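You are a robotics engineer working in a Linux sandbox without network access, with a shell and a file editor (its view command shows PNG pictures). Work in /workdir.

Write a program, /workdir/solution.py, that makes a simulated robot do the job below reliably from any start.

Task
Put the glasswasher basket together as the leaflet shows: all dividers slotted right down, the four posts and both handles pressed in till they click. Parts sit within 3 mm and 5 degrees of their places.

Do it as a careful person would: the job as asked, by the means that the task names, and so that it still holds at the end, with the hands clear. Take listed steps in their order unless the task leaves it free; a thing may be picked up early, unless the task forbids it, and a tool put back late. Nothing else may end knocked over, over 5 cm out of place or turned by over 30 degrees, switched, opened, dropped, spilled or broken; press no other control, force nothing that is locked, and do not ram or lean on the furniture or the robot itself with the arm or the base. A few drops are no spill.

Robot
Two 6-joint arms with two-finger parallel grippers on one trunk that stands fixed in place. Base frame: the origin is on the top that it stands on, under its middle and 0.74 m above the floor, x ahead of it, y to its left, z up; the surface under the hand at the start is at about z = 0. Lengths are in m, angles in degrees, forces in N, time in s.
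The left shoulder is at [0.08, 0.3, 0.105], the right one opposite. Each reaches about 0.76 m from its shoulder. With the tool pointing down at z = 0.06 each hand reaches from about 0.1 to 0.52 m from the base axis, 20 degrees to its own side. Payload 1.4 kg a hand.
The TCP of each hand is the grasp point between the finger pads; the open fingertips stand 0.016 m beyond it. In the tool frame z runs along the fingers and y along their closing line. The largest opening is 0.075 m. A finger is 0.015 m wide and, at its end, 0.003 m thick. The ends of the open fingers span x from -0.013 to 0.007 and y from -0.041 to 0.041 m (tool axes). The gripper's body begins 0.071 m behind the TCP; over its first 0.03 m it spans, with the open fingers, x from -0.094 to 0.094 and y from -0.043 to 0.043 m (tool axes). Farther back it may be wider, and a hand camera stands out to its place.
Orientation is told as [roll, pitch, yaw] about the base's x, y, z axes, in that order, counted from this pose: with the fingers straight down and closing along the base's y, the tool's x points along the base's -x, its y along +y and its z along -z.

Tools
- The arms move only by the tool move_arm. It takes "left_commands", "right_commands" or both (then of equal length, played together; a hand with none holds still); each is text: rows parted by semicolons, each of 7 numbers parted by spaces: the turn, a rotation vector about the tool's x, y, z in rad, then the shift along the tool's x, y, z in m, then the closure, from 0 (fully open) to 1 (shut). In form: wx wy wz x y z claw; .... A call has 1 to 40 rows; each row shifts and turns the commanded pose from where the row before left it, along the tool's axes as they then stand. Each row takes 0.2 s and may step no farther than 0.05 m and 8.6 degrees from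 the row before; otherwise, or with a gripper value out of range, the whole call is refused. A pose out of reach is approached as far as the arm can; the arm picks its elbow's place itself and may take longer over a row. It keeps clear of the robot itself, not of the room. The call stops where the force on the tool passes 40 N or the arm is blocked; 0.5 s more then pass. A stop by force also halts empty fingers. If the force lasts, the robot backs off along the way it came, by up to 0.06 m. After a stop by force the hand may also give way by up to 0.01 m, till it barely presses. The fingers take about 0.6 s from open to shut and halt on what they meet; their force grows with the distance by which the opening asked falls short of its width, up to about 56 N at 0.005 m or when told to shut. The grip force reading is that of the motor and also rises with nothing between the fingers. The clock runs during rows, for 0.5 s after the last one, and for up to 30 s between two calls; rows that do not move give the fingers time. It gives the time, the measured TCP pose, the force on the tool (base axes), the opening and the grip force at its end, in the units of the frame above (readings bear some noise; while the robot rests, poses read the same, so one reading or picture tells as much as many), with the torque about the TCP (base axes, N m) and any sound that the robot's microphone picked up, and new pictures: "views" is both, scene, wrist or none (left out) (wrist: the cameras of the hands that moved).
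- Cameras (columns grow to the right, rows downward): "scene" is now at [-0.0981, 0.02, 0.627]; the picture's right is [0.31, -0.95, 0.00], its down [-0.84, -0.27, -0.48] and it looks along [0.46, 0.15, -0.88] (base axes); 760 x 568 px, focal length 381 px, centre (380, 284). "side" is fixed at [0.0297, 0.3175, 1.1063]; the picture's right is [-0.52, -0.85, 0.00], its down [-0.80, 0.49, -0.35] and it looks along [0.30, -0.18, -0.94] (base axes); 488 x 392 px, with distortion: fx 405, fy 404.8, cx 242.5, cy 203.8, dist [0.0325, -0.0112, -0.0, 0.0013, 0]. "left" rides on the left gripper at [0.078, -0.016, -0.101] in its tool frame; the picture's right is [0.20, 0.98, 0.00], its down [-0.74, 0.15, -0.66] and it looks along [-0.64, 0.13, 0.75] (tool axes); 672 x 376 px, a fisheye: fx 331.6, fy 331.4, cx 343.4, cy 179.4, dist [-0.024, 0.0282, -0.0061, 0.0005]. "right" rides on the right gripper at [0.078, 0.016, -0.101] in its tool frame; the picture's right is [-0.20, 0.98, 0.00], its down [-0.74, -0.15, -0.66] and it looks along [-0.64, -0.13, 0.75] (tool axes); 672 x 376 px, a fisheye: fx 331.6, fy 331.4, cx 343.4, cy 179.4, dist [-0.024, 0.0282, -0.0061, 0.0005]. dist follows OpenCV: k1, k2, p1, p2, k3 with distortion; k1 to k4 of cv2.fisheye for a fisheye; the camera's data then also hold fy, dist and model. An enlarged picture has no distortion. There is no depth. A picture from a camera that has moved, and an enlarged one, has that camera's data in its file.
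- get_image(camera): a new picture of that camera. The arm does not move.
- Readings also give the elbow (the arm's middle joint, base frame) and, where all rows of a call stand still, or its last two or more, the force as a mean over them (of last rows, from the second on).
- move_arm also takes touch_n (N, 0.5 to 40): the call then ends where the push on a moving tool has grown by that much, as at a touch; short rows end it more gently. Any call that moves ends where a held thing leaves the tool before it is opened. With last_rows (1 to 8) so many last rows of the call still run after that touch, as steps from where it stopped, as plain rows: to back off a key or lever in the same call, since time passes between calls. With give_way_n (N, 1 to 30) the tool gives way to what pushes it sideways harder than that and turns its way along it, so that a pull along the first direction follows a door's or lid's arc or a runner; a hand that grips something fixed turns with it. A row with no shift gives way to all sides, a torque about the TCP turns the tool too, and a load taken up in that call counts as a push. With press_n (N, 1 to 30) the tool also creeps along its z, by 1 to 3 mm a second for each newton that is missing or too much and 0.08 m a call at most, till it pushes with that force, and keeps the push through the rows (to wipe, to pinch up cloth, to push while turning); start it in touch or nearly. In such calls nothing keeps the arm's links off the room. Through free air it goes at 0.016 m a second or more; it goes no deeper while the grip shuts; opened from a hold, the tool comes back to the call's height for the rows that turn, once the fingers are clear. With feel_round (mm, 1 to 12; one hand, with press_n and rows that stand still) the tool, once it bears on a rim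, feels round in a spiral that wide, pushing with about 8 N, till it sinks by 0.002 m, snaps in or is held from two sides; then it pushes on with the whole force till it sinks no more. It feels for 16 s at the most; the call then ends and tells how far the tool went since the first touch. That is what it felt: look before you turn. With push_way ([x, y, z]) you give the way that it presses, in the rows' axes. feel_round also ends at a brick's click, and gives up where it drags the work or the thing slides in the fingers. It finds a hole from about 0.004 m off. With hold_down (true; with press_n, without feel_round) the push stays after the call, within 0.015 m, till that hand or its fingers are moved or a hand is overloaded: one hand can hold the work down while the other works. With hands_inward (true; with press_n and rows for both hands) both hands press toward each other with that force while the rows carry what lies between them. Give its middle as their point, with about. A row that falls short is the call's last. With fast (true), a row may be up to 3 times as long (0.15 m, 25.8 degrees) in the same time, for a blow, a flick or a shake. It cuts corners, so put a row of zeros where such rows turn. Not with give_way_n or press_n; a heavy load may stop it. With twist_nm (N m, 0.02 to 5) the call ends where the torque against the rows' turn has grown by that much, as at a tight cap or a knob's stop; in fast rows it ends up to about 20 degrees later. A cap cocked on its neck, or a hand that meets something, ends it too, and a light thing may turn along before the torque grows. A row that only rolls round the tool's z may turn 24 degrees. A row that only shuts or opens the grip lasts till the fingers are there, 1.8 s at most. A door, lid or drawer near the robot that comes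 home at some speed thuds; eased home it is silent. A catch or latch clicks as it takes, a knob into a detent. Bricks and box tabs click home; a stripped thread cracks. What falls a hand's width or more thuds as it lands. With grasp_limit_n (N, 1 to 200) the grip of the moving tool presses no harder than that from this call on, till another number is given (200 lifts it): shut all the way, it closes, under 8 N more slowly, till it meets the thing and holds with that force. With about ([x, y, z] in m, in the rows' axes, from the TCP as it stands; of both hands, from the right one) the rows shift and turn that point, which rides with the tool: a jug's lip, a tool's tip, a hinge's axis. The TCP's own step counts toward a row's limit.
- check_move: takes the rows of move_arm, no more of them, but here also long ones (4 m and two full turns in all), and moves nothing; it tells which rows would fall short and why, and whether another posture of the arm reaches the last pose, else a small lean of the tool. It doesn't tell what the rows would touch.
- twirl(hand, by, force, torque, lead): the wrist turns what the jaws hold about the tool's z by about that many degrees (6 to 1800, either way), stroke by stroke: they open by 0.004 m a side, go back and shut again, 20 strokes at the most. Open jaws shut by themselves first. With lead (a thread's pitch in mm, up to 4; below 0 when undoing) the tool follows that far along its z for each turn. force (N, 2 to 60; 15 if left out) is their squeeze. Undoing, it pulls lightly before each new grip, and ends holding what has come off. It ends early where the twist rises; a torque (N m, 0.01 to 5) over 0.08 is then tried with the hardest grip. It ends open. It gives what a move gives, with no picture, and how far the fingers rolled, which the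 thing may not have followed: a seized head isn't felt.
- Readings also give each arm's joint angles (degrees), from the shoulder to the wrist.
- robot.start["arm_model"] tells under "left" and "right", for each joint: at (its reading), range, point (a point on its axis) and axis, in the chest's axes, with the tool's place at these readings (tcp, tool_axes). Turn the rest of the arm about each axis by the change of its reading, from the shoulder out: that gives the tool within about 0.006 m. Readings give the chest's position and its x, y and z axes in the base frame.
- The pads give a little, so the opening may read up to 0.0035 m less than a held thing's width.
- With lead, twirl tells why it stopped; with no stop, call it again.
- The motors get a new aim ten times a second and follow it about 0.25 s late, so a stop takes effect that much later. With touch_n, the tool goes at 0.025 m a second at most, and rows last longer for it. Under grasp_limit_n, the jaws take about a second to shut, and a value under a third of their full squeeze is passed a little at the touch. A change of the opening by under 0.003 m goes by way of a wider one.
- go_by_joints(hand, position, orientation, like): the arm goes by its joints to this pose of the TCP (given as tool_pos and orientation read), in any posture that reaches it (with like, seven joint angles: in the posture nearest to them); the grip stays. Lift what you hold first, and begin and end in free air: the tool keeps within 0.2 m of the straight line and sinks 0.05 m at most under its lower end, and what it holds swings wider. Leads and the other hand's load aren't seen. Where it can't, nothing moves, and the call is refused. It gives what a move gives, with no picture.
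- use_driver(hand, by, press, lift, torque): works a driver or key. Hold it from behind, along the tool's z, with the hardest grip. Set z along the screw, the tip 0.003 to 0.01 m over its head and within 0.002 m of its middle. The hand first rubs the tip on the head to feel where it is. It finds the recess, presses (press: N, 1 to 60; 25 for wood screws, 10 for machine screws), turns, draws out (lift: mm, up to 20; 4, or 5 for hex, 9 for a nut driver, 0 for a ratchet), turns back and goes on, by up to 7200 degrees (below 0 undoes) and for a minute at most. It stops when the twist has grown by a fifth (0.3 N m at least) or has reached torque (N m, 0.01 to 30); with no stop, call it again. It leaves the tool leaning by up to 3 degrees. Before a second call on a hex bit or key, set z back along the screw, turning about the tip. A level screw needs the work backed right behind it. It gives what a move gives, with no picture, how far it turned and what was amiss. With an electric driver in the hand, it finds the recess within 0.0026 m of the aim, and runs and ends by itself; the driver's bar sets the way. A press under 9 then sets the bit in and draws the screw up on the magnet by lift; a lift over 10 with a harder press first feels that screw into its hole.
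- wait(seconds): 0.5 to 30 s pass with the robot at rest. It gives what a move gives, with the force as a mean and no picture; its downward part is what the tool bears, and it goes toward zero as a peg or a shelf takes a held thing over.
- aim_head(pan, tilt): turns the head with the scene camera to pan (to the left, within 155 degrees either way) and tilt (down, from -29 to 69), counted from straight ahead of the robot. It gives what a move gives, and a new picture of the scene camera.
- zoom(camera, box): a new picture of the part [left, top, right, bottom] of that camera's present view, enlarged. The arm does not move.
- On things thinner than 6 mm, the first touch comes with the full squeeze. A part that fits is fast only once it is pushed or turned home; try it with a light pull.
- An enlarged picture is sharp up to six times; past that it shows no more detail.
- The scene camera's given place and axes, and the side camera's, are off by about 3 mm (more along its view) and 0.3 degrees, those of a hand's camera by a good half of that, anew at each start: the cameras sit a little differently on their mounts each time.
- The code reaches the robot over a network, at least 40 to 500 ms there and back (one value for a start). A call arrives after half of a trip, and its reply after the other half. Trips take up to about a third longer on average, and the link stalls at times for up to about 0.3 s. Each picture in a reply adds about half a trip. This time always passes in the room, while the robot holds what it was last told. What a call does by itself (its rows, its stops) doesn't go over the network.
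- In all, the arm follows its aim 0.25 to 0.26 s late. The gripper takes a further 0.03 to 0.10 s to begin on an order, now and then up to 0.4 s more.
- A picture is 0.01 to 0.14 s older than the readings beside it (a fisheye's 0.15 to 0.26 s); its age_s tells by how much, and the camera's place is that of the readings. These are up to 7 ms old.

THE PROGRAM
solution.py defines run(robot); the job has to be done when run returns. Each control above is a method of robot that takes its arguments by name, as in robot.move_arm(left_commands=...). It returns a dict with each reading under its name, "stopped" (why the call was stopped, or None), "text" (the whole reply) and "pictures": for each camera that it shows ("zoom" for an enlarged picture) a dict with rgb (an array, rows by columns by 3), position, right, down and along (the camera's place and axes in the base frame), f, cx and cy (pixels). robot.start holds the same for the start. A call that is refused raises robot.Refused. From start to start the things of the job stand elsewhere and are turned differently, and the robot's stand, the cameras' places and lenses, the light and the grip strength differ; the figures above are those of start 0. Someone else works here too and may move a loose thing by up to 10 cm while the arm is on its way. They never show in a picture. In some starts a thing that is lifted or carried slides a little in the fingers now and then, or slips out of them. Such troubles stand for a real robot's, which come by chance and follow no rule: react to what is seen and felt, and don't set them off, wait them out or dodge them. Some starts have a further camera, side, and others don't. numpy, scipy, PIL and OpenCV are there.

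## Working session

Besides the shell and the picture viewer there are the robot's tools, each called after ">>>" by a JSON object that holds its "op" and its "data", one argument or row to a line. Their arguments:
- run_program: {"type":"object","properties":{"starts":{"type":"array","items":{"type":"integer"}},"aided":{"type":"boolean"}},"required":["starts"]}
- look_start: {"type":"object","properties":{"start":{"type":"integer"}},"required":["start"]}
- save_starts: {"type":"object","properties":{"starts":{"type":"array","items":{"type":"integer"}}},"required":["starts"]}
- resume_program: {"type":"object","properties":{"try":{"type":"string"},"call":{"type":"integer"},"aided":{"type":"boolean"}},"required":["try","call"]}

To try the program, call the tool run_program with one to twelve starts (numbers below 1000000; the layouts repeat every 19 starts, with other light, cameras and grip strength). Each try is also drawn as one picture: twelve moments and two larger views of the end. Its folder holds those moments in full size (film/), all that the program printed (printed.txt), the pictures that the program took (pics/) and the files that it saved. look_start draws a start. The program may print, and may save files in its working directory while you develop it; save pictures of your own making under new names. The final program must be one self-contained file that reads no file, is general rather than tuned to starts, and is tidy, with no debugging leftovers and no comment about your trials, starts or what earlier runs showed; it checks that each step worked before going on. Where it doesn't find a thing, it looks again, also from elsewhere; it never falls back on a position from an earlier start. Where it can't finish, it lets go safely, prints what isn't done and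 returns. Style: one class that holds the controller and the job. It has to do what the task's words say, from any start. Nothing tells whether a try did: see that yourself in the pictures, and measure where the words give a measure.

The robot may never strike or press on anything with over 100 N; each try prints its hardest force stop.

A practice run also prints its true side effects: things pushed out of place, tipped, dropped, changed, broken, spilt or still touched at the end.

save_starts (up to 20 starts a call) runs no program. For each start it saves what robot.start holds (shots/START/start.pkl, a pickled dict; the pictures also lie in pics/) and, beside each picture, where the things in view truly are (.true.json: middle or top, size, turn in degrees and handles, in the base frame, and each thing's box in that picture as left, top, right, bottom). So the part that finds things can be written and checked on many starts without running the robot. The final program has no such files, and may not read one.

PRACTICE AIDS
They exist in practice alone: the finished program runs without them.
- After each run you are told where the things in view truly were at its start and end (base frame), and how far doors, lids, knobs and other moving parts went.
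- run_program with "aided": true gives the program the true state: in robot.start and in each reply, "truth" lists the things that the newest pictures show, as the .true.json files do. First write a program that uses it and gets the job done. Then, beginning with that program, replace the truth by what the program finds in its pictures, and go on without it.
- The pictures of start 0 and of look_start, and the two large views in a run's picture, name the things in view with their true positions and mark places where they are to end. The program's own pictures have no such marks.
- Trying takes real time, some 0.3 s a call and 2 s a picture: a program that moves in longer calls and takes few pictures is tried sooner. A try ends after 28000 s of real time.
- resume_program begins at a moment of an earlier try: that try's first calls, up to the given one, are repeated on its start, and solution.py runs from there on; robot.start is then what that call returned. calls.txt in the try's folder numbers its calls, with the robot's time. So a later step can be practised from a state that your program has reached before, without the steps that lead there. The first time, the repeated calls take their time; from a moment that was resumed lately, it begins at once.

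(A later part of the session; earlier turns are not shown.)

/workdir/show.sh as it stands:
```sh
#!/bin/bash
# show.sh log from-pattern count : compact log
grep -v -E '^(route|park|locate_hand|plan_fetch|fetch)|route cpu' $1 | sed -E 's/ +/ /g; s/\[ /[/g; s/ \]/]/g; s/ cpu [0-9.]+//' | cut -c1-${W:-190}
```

>>> {"op": "run_program", "data": {
  "starts": [0,2,5,6,7,11,16,17]
}}

```text
start 0: the program ran to its end; ended at 28 s after 20 calls; force stops 0; side effects: none; picture: runs/013_start0/film.png
truly, at the start (base frame, m): glasswasher basket middle [0.302, 0.203, 0.036], turned -87.0 degrees; long divider middle [0.386, 0.543, 0.034], turned 10.0 degrees; long divider middle [0.395, 0.494, 0.034], turned 10.0 degrees; cross divider middle [0.318, -0.073, 0.034], turned -94.0 degrees; cross divider middle [0.315, -0.118, 0.034], turned -94.0 degrees; cross divider middle [0.312, -0.163, 0.034], turned -94.0 degrees; cross divider middle [0.309, -0.208, 0.034], turned -94.0 degrees; stacking post middle [0.501, -0.085, 0.052], turned -94.0 degrees; stacking post middle [0.498, -0.13, 0.052], turned -94.0 degrees; stacking post middle [0.495, -0.175, 0.052], turned -94.0 degrees; stacking post middle [0.492, -0.22, 0.052], turned -94.0 degrees; basket handle middle [0.291, 0.598, 0.039], turned -80.0 degrees; basket handle middle [0.459, 0.626, 0.039], turned -80.0 degrees; basket post pan middle [0.356, -0.143, 0.012], turned -94.0 degrees; glasswasher basket leaflet middle [0.605, 0.2, 0.133], turned -92.0 degrees; basket handle pan middle [0.384, 0.558, 0.012], turned -80.0 degrees
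truly, at the end (base frame, m): glasswasher basket middle [0.302, 0.203, 0.036], turned -87.0 degrees; long divider middle [0.386, 0.543, 0.034], turned 10.0 degrees; long divider middle [0.395, 0.494, 0.034], turned 10.0 degrees; cross divider middle [0.318, -0.073, 0.034], turned -94.0 degrees; cross divider middle [0.315, -0.118, 0.034], turned -94.0 degrees; cross divider middle [0.312, -0.163, 0.034], turned -94.0 degrees; cross divider middle [0.309, -0.208, 0.034], turned -94.0 degrees; stacking post middle [0.501, -0.085, 0.052], turned -94.0 degrees; stacking post middle [0.498, -0.13, 0.052], turned -94.0 degrees; stacking post middle [0.495, -0.175, 0.052], turned -94.0 degrees; stacking post middle [0.492, -0.22, 0.052], turned -94.0 degrees; basket handle middle [0.291, 0.598, 0.039], turned -80.0 degrees; basket handle middle [0.459, 0.626, 0.039], turned -80.0 degrees; glasswasher basket leaflet middle [0.605, 0.2, 0.133], turned -92.0 degrees; basket handle pan middle [0.384, 0.558, 0.012], turned -80.0 degrees; basket post pan middle [0.356, -0.143, 0.012], turned -94.0 degrees
the left hand's camera does not show what it should
the left hand's camera does not show what it should
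the left hand's camera does not show what it should
ERR RuntimeError('the left hand cannot be located')
seated 0

start 2: the program ran to its end; ended at 355 s after 189 calls; force stops 0; side effects: none; picture: runs/013_start2/film.png
truly, at the start (base frame, m): glasswasher basket middle [0.311, -0.005, 0.036], turned -92.0 degrees; long divider middle [0.401, 0.347, 0.034], turned -7.0 degrees; long divider middle [0.395, 0.297, 0.034], turned -7.0 degrees; cross divider middle [0.33, -0.268, 0.034], turned -90.0 degrees; cross divider middle [0.33, -0.313, 0.034], turned -90.0 degrees; cross divider middle [0.33, -0.358, 0.034], turned -90.0 degrees; cross divider middle [0.33, -0.403, 0.034], turned -90.0 degrees; stacking post middle [0.513, -0.268, 0.052], turned -90.0 degrees; stacking post middle [0.513, -0.313, 0.052], turned -90.0 degrees; stacking post middle [0.513, -0.358, 0.052], turned -90.0 degrees; basket handle middle [0.324, 0.426, 0.039], turned -97.0 degrees; basket handle middle [0.493, 0.407, 0.039], turned -97.0 degrees; basket post pan middle [0.373, -0.336, 0.012], turned -90.0 degrees; basket handle pan middle [0.403, 0.362, 0.012], turned -97.0 degrees; glasswasher basket leaflet middle [0.625, 0.012, 0.133], turned -90.0 degrees; blue tape gun middle [0.264, 0.695, 0.029], turned 5.0 degrees
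truly, at the end (base frame, m): glasswasher basket middle [0.31, -0.007, 0.036], turned -92.0 degrees; long divider middle [0.352, -0.009, 0.036], turned -92.0 degrees; long divider middle [0.268, -0.006, 0.036], turned -92.0 degrees; cross divider middle [0.331, -0.267, 0.034], turned -90.0 degrees; cross divider middle [0.33, -0.312, 0.034], turned -90.0 degrees; cross divider middle [0.33, -0.357, 0.034], turned -90.0 degrees; cross divider middle [0.314, 0.094, 0.036], turned -92.0 degrees; stacking post middle [0.514, -0.268, 0.052], turned -90.0 degrees; stacking post middle [0.513, -0.313, 0.052], turned -90.0 degrees; stacking post middle [0.513, -0.358, 0.052], turned -90.0 degrees; stacking post middle [0.513, -0.403, 0.052], turned -90.0 degrees; basket handle middle [0.324, 0.425, 0.039], turned -97.0 degrees; basket handle middle [0.493, 0.406, 0.039], turned -96.0 degrees; basket handle pan middle [0.403, 0.361, 0.012], turned -96.0 degrees; basket post pan middle [0.373, -0.335, 0.012], turned -90.0 degrees
the right hand's camera does not show what it should
the right hand's camera does not show what it should
the cross divider is not right down
the cross divider is not right down
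the cross divider is not right down
ERR RuntimeError('the cross divider is not right down')
seated 2

start 5: the program ran to its end; ended at 607 s after 268 calls; force stops 0; side effects: gr cross3 is still touched; picture: runs/013_start5/film.png
truly, at the start (base frame, m): glasswasher basket middle [0.351, 0.009, 0.036], turned -94.0 degrees; long divider middle [0.352, 0.338, 0.034], turned 1.0 degrees; long divider middle [0.352, 0.288, 0.034], turned 1.0 degrees; cross divider middle [0.307, -0.272, 0.034], turned -94.0 degrees; cross divider middle [0.304, -0.317, 0.034], turned -94.0 degrees; cross divider middle [0.302, -0.362, 0.034], turned -94.0 degrees; cross divider middle [0.299, -0.407, 0.034], turned -94.0 degrees; stacking post middle [0.49, -0.284, 0.052], turned -94.0 degrees; stacking post middle [0.487, -0.329, 0.052], turned -94.0 degrees; stacking post middle [0.484, -0.374, 0.052], turned -94.0 degrees; stacking post middle [0.481, -0.419, 0.052], turned -94.0 degrees; basket handle middle [0.266, 0.406, 0.039], turned -89.0 degrees; basket handle middle [0.436, 0.409, 0.039], turned -89.0 degrees; basket handle pan middle [0.351, 0.353, 0.012], turned -89.0 degrees; basket post pan middle [0.346, -0.342, 0.012], turned -94.0 degrees; glasswasher basket leaflet middle [0.627, 0.015, 0.133], turned -91.0 degrees
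truly, at the end (base frame, m): glasswasher basket middle [0.341, -0.006, 0.036], turned -91.0 degrees; long divider middle [0.299, -0.004, 0.06], turned -91.0 degrees; long divider middle [0.383, -0.007, 0.036], turned -91.0 degrees; cross divider middle [0.307, -0.272, 0.034], turned -94.0 degrees; cross divider middle [0.304, -0.317, 0.034], turned -94.0 degrees; cross divider middle [0.302, -0.362, 0.034], turned -94.0 degrees; cross divider middle [0.331, 0.073, 0.213], turned -79.0 degrees; stacking post middle [0.49, -0.284, 0.052], turned -94.0 degrees; stacking post middle [0.487, -0.329, 0.052], turned -94.0 degrees; stacking post middle [0.484, -0.374, 0.052], turned -94.0 degrees; stacking post middle [0.481, -0.419, 0.052], turned -94.0 degrees; basket handle middle [0.266, 0.407, 0.039], turned -89.0 degrees; basket handle middle [0.436, 0.409, 0.039], turned -89.0 degrees; glasswasher basket leaflet middle [0.627, 0.015, 0.133], turned -91.0 degrees; basket handle pan middle [0.351, 0.353, 0.012], turned -89.0 degrees
the cross divider does not go in
the cross divider does not go in
the cross divider and the basket are not seen as they should be
ERR RuntimeError('the cross divider and the basket are not seen as they should be')
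seated 2

start 6: the program ran to its end; ended at 32 s after 20 calls; force stops 0; side effects: none; picture: runs/013_start6/film.png
truly, at the start (base frame, m): glasswasher basket middle [0.312, 0.005, 0.036], turned -84.0 degrees; long divider middle [0.39, 0.341, 0.034], turned -1.0 degrees; long divider middle [0.389, 0.291, 0.034], turned -1.0 degrees; cross divider middle [0.331, -0.278, 0.034], turned -91.0 degrees; cross divider middle [0.33, -0.323, 0.034], turned -91.0 degrees; cross divider middle [0.329, -0.368, 0.034], turned -91.0 degrees; cross divider middle [0.328, -0.413, 0.034], turned -91.0 degrees; stacking post middle [0.514, -0.282, 0.052], turned -91.0 degrees; stacking post middle [0.513, -0.327, 0.052], turned -91.0 degrees; stacking post middle [0.512, -0.372, 0.052], turned -91.0 degrees; stacking post middle [0.511, -0.417, 0.052], turned -91.0 degrees; basket handle middle [0.306, 0.412, 0.039], turned -91.0 degrees; basket handle middle [0.476, 0.409, 0.039], turned -91.0 degrees; basket handle pan middle [0.39, 0.356, 0.012], turned -91.0 degrees; basket post pan middle [0.372, -0.346, 0.012], turned -91.0 degrees; glasswasher basket leaflet middle [0.613, 0.014, 0.133], turned -89.0 degrees
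truly, at the end (base frame, m): glasswasher basket middle [0.312, 0.005, 0.036], turned -84.0 degrees; long divider middle [0.39, 0.341, 0.034], turned -1.0 degrees; long divider middle [0.389, 0.291, 0.034], turned -1.0 degrees; cross divider middle [0.331, -0.278, 0.034], turned -91.0 degrees; cross divider middle [0.33, -0.323, 0.034], turned -91.0 degrees; cross divider middle [0.329, -0.368, 0.034], turned -91.0 degrees; cross divider middle [0.328, -0.413, 0.034], turned -91.0 degrees; stacking post middle [0.514, -0.282, 0.052], turned -91.0 degrees; stacking post middle [0.513, -0.327, 0.052], turned -91.0 degrees; stacking post middle [0.512, -0.372, 0.052], turned -91.0 degrees; stacking post middle [0.511, -0.417, 0.052], turned -91.0 degrees; basket handle middle [0.306, 0.412, 0.039], turned -91.0 degrees; basket handle middle [0.476, 0.409, 0.039], turned -91.0 degrees; basket handle pan middle [0.39, 0.356, 0.012], turned -91.0 degrees; glasswasher basket leaflet middle [0.613, 0.014, 0.133], turned -89.0 degrees; basket post pan middle [0.372, -0.346, 0.012], turned -91.0 degrees
the left hand's camera does not show what it should
the left hand's camera does not show what it should
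the left hand's camera does not show what it should
ERR RuntimeError('the left hand cannot be located')
seated 0

start 7: the program ran to its end; ended at 345 s after 220 calls; force stops 0; side effects: none; picture: runs/013_start7/film.png
truly, at the start (base frame, m): glasswasher basket middle [0.346, -0.092, 0.036], turned -90.0 degrees; long divider middle [0.394, 0.245, 0.034], turned -4.0 degrees; long divider middle [0.39, 0.195, 0.034], turned -4.0 degrees; cross divider middle [0.36, -0.374, 0.034], turned -92.0 degrees; cross divider middle [0.359, -0.419, 0.034], turned -92.0 degrees; cross divider middle [0.358, -0.464, 0.034], turned -92.0 degrees; cross divider middle [0.356, -0.509, 0.034], turned -92.0 degrees; stacking post middle [0.543, -0.379, 0.052], turned -92.0 degrees; stacking post middle [0.542, -0.424, 0.052], turned -92.0 degrees; stacking post middle [0.541, -0.469, 0.052], turned -92.0 degrees; stacking post middle [0.539, -0.514, 0.052], turned -92.0 degrees; basket handle middle [0.314, 0.321, 0.039], turned -94.0 degrees; basket handle middle [0.484, 0.308, 0.039], turned -94.0 degrees; basket handle pan middle [0.395, 0.26, 0.012], turned -94.0 degrees; basket post pan middle [0.401, -0.443, 0.012], turned -92.0 degrees; blue tape gun middle [0.264, 0.595, 0.029], turned 5.0 degrees
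truly, at the end (base frame, m): glasswasher basket middle [0.351, 0.008, 0.036], turned -92.0 degrees; long divider middle [0.407, 0.15, 0.074], turned -71.0 degrees; long divider middle [0.393, 0.007, 0.036], turned -92.0 degrees; cross divider middle [0.36, -0.374, 0.034], turned -92.0 degrees; cross divider middle [0.359, -0.419, 0.034], turned -92.0 degrees; cross divider middle [0.358, -0.464, 0.034], turned -92.0 degrees; cross divider middle [0.356, -0.509, 0.034], turned -92.0 degrees; stacking post middle [0.543, -0.379, 0.052], turned -92.0 degrees; stacking post middle [0.542, -0.424, 0.052], turned -92.0 degrees; stacking post middle [0.541, -0.469, 0.052], turned -92.0 degrees; stacking post middle [0.539, -0.514, 0.052], turned -92.0 degrees; basket handle middle [0.316, 0.349, 0.039], turned -92.0 degrees; basket handle middle [0.485, 0.344, 0.039], turned -92.0 degrees; basket handle pan middle [0.399, 0.292, 0.012], turned -92.0 degrees; basket post pan middle [0.401, -0.443, 0.012], turned -92.0 degrees
the left hand's camera does not show what it should
the long divider does not go in
the long divider does not go in
the long divider is not right down
ERR RuntimeError('the long divider is not right down')
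seated 1

start 11: the program ran to its end; ended at 781 s after 461 calls; force stops 0; side effects: none; picture: runs/013_start11/film.png
truly, at the start (base frame, m): glasswasher basket middle [0.269, 0.034, 0.036], turned 6.0 degrees; long divider middle [0.363, 0.345, 0.034], turned -1.0 degrees; long divider middle [0.362, 0.295, 0.034], turned -1.0 degrees; cross divider middle [0.356, -0.277, 0.034], turned -92.0 degrees; cross divider middle [0.354, -0.322, 0.034], turned -92.0 degrees; cross divider middle [0.352, -0.367, 0.034], turned -92.0 degrees; cross divider middle [0.35, -0.412, 0.034], turned -92.0 degrees; stacking post middle [0.539, -0.285, 0.052], turned -92.0 degrees; stacking post middle [0.537, -0.33, 0.052], turned -92.0 degrees; stacking post middle [0.535, -0.375, 0.052], turned -92.0 degrees; stacking post middle [0.533, -0.42, 0.052], turned -92.0 degrees; basket handle middle [0.279, 0.416, 0.039], turned -91.0 degrees; basket handle middle [0.449, 0.414, 0.039], turned -91.0 degrees; basket handle pan middle [0.363, 0.36, 0.012], turned -91.0 degrees; basket post pan middle [0.396, -0.346, 0.012], turned -92.0 degrees; glasswasher basket leaflet middle [0.624, 0.015, 0.133], turned -91.0 degrees
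truly, at the end (base frame, m): glasswasher basket middle [0.269, 0.035, 0.036], turned 6.0 degrees; long divider middle [0.274, -0.008, 0.036], turned 6.0 degrees; long divider middle [0.264, 0.076, 0.036], turned 6.0 degrees; cross divider middle [0.168, 0.023, 0.036], turned 6.0 degrees; cross divider middle [0.236, 0.03, 0.036], turned 6.0 degrees; cross divider middle [0.302, 0.038, 0.036], turned 6.0 degrees; cross divider middle [0.37, 0.045, 0.036], turned 6.0 degrees; stacking post middle [0.11, -0.115, 0.102], turned 49.0 degrees; stacking post middle [0.456, -0.077, 0.102], turned -84.0 degrees; stacking post middle [0.427, 0.184, 0.102], turned -67.0 degrees; stacking post middle [0.081, 0.146, 0.102], turned 64.0 degrees; basket handle middle [0.093, 0.015, 0.089], turned -173.0 degrees; basket handle middle [0.445, 0.054, 0.089], turned -173.0 degrees; basket handle pan middle [0.363, 0.36, 0.012], turned -91.0 degrees; basket post pan middle [0.396, -0.343, 0.012], turned -93.0 degrees
the long divider is not right down
seated 12

start 16: the program ran to its end; ended at 324 s after 204 calls; force stops 0; side effects: none; picture: runs/013_start16/film.png
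truly, at the start (base frame, m): glasswasher basket middle [0.355, 0.132, 0.036], turned -142.0 degrees; long divider middle [0.643, 0.336, 0.034], turned -37.0 degrees; long divider middle [0.613, 0.296, 0.034], turned -37.0 degrees; cross divider middle [0.205, -0.097, 0.034], turned -139.0 degrees; cross divider middle [0.171, -0.126, 0.034], turned -139.0 degrees; cross divider middle [0.136, -0.155, 0.034], turned -139.0 degrees; cross divider middle [0.102, -0.185, 0.034], turned -139.0 degrees; stacking post middle [0.324, -0.236, 0.052], turned -139.0 degrees; stacking post middle [0.289, -0.265, 0.052], turned -139.0 degrees; stacking post middle [0.255, -0.294, 0.052], turned -139.0 degrees; stacking post middle [0.221, -0.324, 0.052], turned -139.0 degrees; basket handle middle [0.617, 0.443, 0.039], turned -127.0 degrees; basket handle middle [0.753, 0.341, 0.039], turned -127.0 degrees; basket post pan middle [0.181, -0.173, 0.012], turned -139.0 degrees; basket handle pan middle [0.652, 0.348, 0.012], turned -127.0 degrees; glasswasher basket leaflet middle [0.586, -0.09, 0.133], turned -134.0 degrees
truly, at the end (base frame, m): glasswasher basket middle [0.355, 0.132, 0.036], turned -142.0 degrees; long divider middle [0.381, 0.099, 0.036], turned 38.0 degrees; long divider middle [0.329, 0.166, 0.036], turned 38.0 degrees; cross divider middle [0.275, 0.07, 0.036], turned -142.0 degrees; cross divider middle [0.381, 0.154, 0.036], turned -142.0 degrees; cross divider middle [0.328, 0.112, 0.036], turned -142.0 degrees; cross divider middle [0.101, -0.186, 0.034], turned -139.0 degrees; stacking post middle [0.323, -0.236, 0.052], turned -139.0 degrees; stacking post middle [0.289, -0.266, 0.052], turned -139.0 degrees; stacking post middle [0.255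, -0.295, 0.052], turned -139.0 degrees; stacking post middle [0.221, -0.325, 0.052], turned -139.0 degrees; basket handle middle [0.617, 0.443, 0.039], turned -127.0 degrees; basket handle middle [0.753, 0.341, 0.039], turned -127.0 degrees; basket post pan middle [0.18, -0.174, 0.012], turned -139.0 degrees
out of the left arm's reach
the left hand is held up
out of the left arm's reach
ERR RuntimeError("out of the left arm's reach")
seated 5

start 17: the program ran to its end; ended at 201 s after 104 calls; force stops 0; side effects: gr cross0 is still touched; picture: runs/013_start17/film.png
truly, at the start (base frame, m): glasswasher basket middle [0.287, 0.052, 0.036], turned -92.0 degrees; long divider middle [0.396, 0.392, 0.034], turned 2.0 degrees; long divider middle [0.398, 0.342, 0.034], turned 2.0 degrees; cross divider middle [0.327, -0.208, 0.034], turned -90.0 degrees; cross divider middle [0.327, -0.253, 0.034], turned -90.0 degrees; cross divider middle [0.327, -0.298, 0.034], turned -90.0 degrees; cross divider middle [0.327, -0.343, 0.034], turned -90.0 degrees; stacking post middle [0.51, -0.208, 0.052], turned -90.0 degrees; stacking post middle [0.51, -0.253, 0.052], turned -90.0 degrees; stacking post middle [0.51, -0.298, 0.052], turned -90.0 degrees; stacking post middle [0.51, -0.343, 0.052], turned -90.0 degrees; basket handle middle [0.309, 0.459, 0.039], turned -88.0 degrees; basket handle middle [0.479, 0.465, 0.039], turned -88.0 degrees; basket post pan middle [0.37, -0.275, 0.012], turned -90.0 degrees; basket handle pan middle [0.395, 0.407, 0.012], turned -88.0 degrees; glasswasher basket leaflet middle [0.624, 0.061, 0.133], turned -88.0 degrees
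truly, at the end (base frame, m): glasswasher basket middle [0.287, 0.052, 0.036], turned -92.0 degrees; long divider middle [0.33, 0.051, 0.036], turned -92.0 degrees; long divider middle [0.245, 0.054, 0.036], turned -92.0 degrees; cross divider middle [0.318, -0.21, 0.147], turned -90.0 degrees; cross divider middle [0.327, -0.253, 0.034], turned -90.0 degrees; cross divider middle [0.327, -0.298, 0.034], turned -90.0 degrees; cross divider middle [0.327, -0.343, 0.034], turned -90.0 degrees; stacking post middle [0.51, -0.208, 0.052], turned -90.0 degrees; stacking post middle [0.51, -0.253, 0.052], turned -90.0 degrees; stacking post middle [0.51, -0.298, 0.052], turned -90.0 degrees; stacking post middle [0.51, -0.343, 0.052], turned -90.0 degrees; basket handle middle [0.309, 0.46, 0.039], turned -88.0 degrees; basket handle middle [0.479, 0.466, 0.039], turned -88.0 degrees; basket post pan middle [0.37, -0.275, 0.012], turned -90.0 degrees; basket handle pan middle [0.396, 0.408, 0.012], turned -88.0 degrees
out of the right arm's reach
out of the right arm's reach
out of the right arm's reach
ERR RuntimeError("out of the right arm's reach")
seated 2
```

```bash
cd /workdir; for s in 0 6; do echo == $s; W=220 ./show.sh runs/013_start$s/log.txt | head -40; done
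```

```text
== 0
survey #0
get_in_step #0 left
 #2 l t=7 n=24 p [297.7 322.2 380.9] lag [2.2 -2.4 -0.9] [0.13 -0.3 -0.31] F [0.1, -0.5, 1.6] w 0.0748 q [-15. -45. 104. 41. 76. -2.] 
get_in_step #2 right
 #4 r t=13 n=24 p [300.4 -321. 378.9] lag [-0.5 0.8 1.1] [0.07 -0.9 0.39] F [0.1, 1.0, 0.0] w 0.0751 q [-13. -45. 104. 42. 78. -2.] 
 fit 1 basket q=0.92 [0.92] [477] [0.2 -0.1 0.1 -1.8 -0.8 -1.7]
 fit 2 basket q=0.93 [0.93] [477] [0.2 0.1 0.1 0.9 -1.3 -2.1]
 fit 3 rack q=0.77 [0.77] [813] [0.1 -0. 0.5 8.8 5.5 -1.]
 fit 4 rack q=0.95 [0.95] [1258] [-0.3 -0. -0.9 -1.3 -0.4 -0.6]
calibrate #14 left
 #15 l t=22 n=18 p [227.5 230.4 161.8] lag [-2.62 1.64 -1.8] [0.78 0.87 -0.06] F [2.4, -0.9, 3.4] w 0.0748 q [22. -20. 111. 77. 90. 0.] 
 fit 5 basket q=0.37 [0.37] [343] [2.7 3.5 -1.6 -9.1 -9.7 -0.2]
 #17 l t=25 n=5 p [224.8 231.2 161.4] lag [0.08 0.84 -1.4] [0.21 -0.73 0.14] F [0.5, 1.2, 2.2] w 0.0748 q [22. -28. 117. 72. 90. -0.] 
 fit 6 basket q=0.38 [0.38] [268] [-1.5 -2.3 0.6 2.4 -7.8 9.4]
 #19 l t=28 n=5 p [224.8 231.5 161.7] lag [0.08 0.54 -1.7] [0.17 -0.5 0.27] F [1.5, -0.9, 3.1] w 0.0748 q [22. -38. 123. 65. 90. -0.] 
 fit 7 basket q=0.32 [0.32] [225] [-1.7 -1.4 1.3 1.1 -8.9 9.]
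Traceback (most recent call last):
 File "solution.py", line 1361, in guarded
 try: f()
 ~^^
 File "solution.py", line 1263, in run
 self.survey()
 ~~~~~~~~~~~^^
 File "solution.py", line 1336, in f
 r = getattr(BasketAssembly, name)(s, *a, **k)
 File "solution.py", line 1068, in survey
 self.calibrate(arm)
 ~~~~~~~~~~~~~~^^^^^
 File "solution.py", line 1336, in f
 r = getattr(BasketAssembly, name)(s, *a, **k)
 File "solution.py", line 1096, in calibrate
 raise RuntimeError('the ' + arm.side + ' hand cannot be located')
RuntimeError: the left hand cannot be located

cpu 5 real 68
== 6
survey #0
get_in_step #0 left
 #2 l t=7 n=24 p [299.1 319.9 378.5] lag [1.1 0.2 1.5] [0.41 -0.79 -0.14] F [0.4, -1.3, 2.1] w 0.0750 q [-13. -45. 105. 42. 77. -2.] 
get_in_step #2 right
 #4 r t=13 n=20 p [300. -320.5 378.7] lag [0.2 0.6 1.3] [0.43 -0.69 0.16] F [0.3, -0.6, 1.5] w 0.0749 q [-13. -45. 105. 41. 78. -3.] 
 fit 1 basket q=0.88 [0.88] [492] [0.2 -0.3 -0.1 0.7 -3.6 2.5]
 fit 2 basket q=0.87 [0.87] [492] [-0.2 0.3 -0.1 -0.7 3.6 2.5]
 fit 3 rack q=0.81 [0.81] [900] [0.1 -0.1 -1.2 6.2 3.9 -2.1]
 fit 4 rack q=0.94 [0.94] [1322] [-0.4 -0.1 1.6 0.8 -0.3 -1.2]
calibrate #14 left
 #15 l t=25 n=20 p [259.1 63.1 159.8] lag [-0.38 -0.02 0.2] [0.84 -0.06 -0.44] F [-1.1, 2.5, -2.1] w 0.0750 q [50. 8. 87. 74. 89. 0.] 
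 fit 5 basket q=0.39 [0.39] [338] [-1.8 3.4 2.1 -13.7 -1.4 4.3]
 #17 l t=28 n=5 p [232.4 93.3 157.9] lag [0.64 0.44 2.1] [-0.23 -0.97 -0.35] F [2.1, -2.0, 2.0] w 0.0750 q [50. 1. 95. 75. 89. 0.] 
 fit 6 basket q=0.41 [0.41] [375] [-1.7 3.4 2.2 -31.9 -13.9 7.1]
 #19 l t=32 n=5 p [258.5 63.9 157.6] lag [0.22 -0.82 2.4] [-0.77 -0.64 -0.25] F [1.5, -0.5, 1.3] w 0.0750 q [50. 0. 97. 64. 90. 0.] 
 fit 7 basket q=0.49 [0.49] [276] [-1.7 3.5 2.1 -11.7 -1.3 8.5]
Traceback (most recent call last):
 File "solution.py", line 1361, in guarded
 try: f()
 ~^^
 File "solution.py", line 1263, in run
 self.survey()
 ~~~~~~~~~~~^^
 File "solution.py", line 1336, in f
 r = getattr(BasketAssembly, name)(s, *a, **k)
 File "solution.py", line 1068, in survey
 self.calibrate(arm)
 ~~~~~~~~~~~~~~^^^^^
 File "solution.py", line 1336, in f
 r = getattr(BasketAssembly, name)(s, *a, **k)
 File "solution.py", line 1096, in calibrate
 raise RuntimeError('the ' + arm.side + ' hand cannot be located')
RuntimeError: the left hand cannot be located

cpu 5 real 75
```

```bash
cd /workdir && export OMP_NUM_THREADS=1 && python3 dev/refit.py 013_start0 5 6 7 013_start6 5 6 7
```

```text
5 0.37026239067055394 0.37026239067055394 [0.37]
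6 0.376865671641791 0.376865671641791 [0.38]
7 0.32 0.32 [0.32]
5 0.39349112426035504 0.39349112426035504 [0.39]
6 0.4053333333333333 0.4053333333333333 [0.41]
7 0.4891304347826087 0.4891304347826087 [0.49]
```

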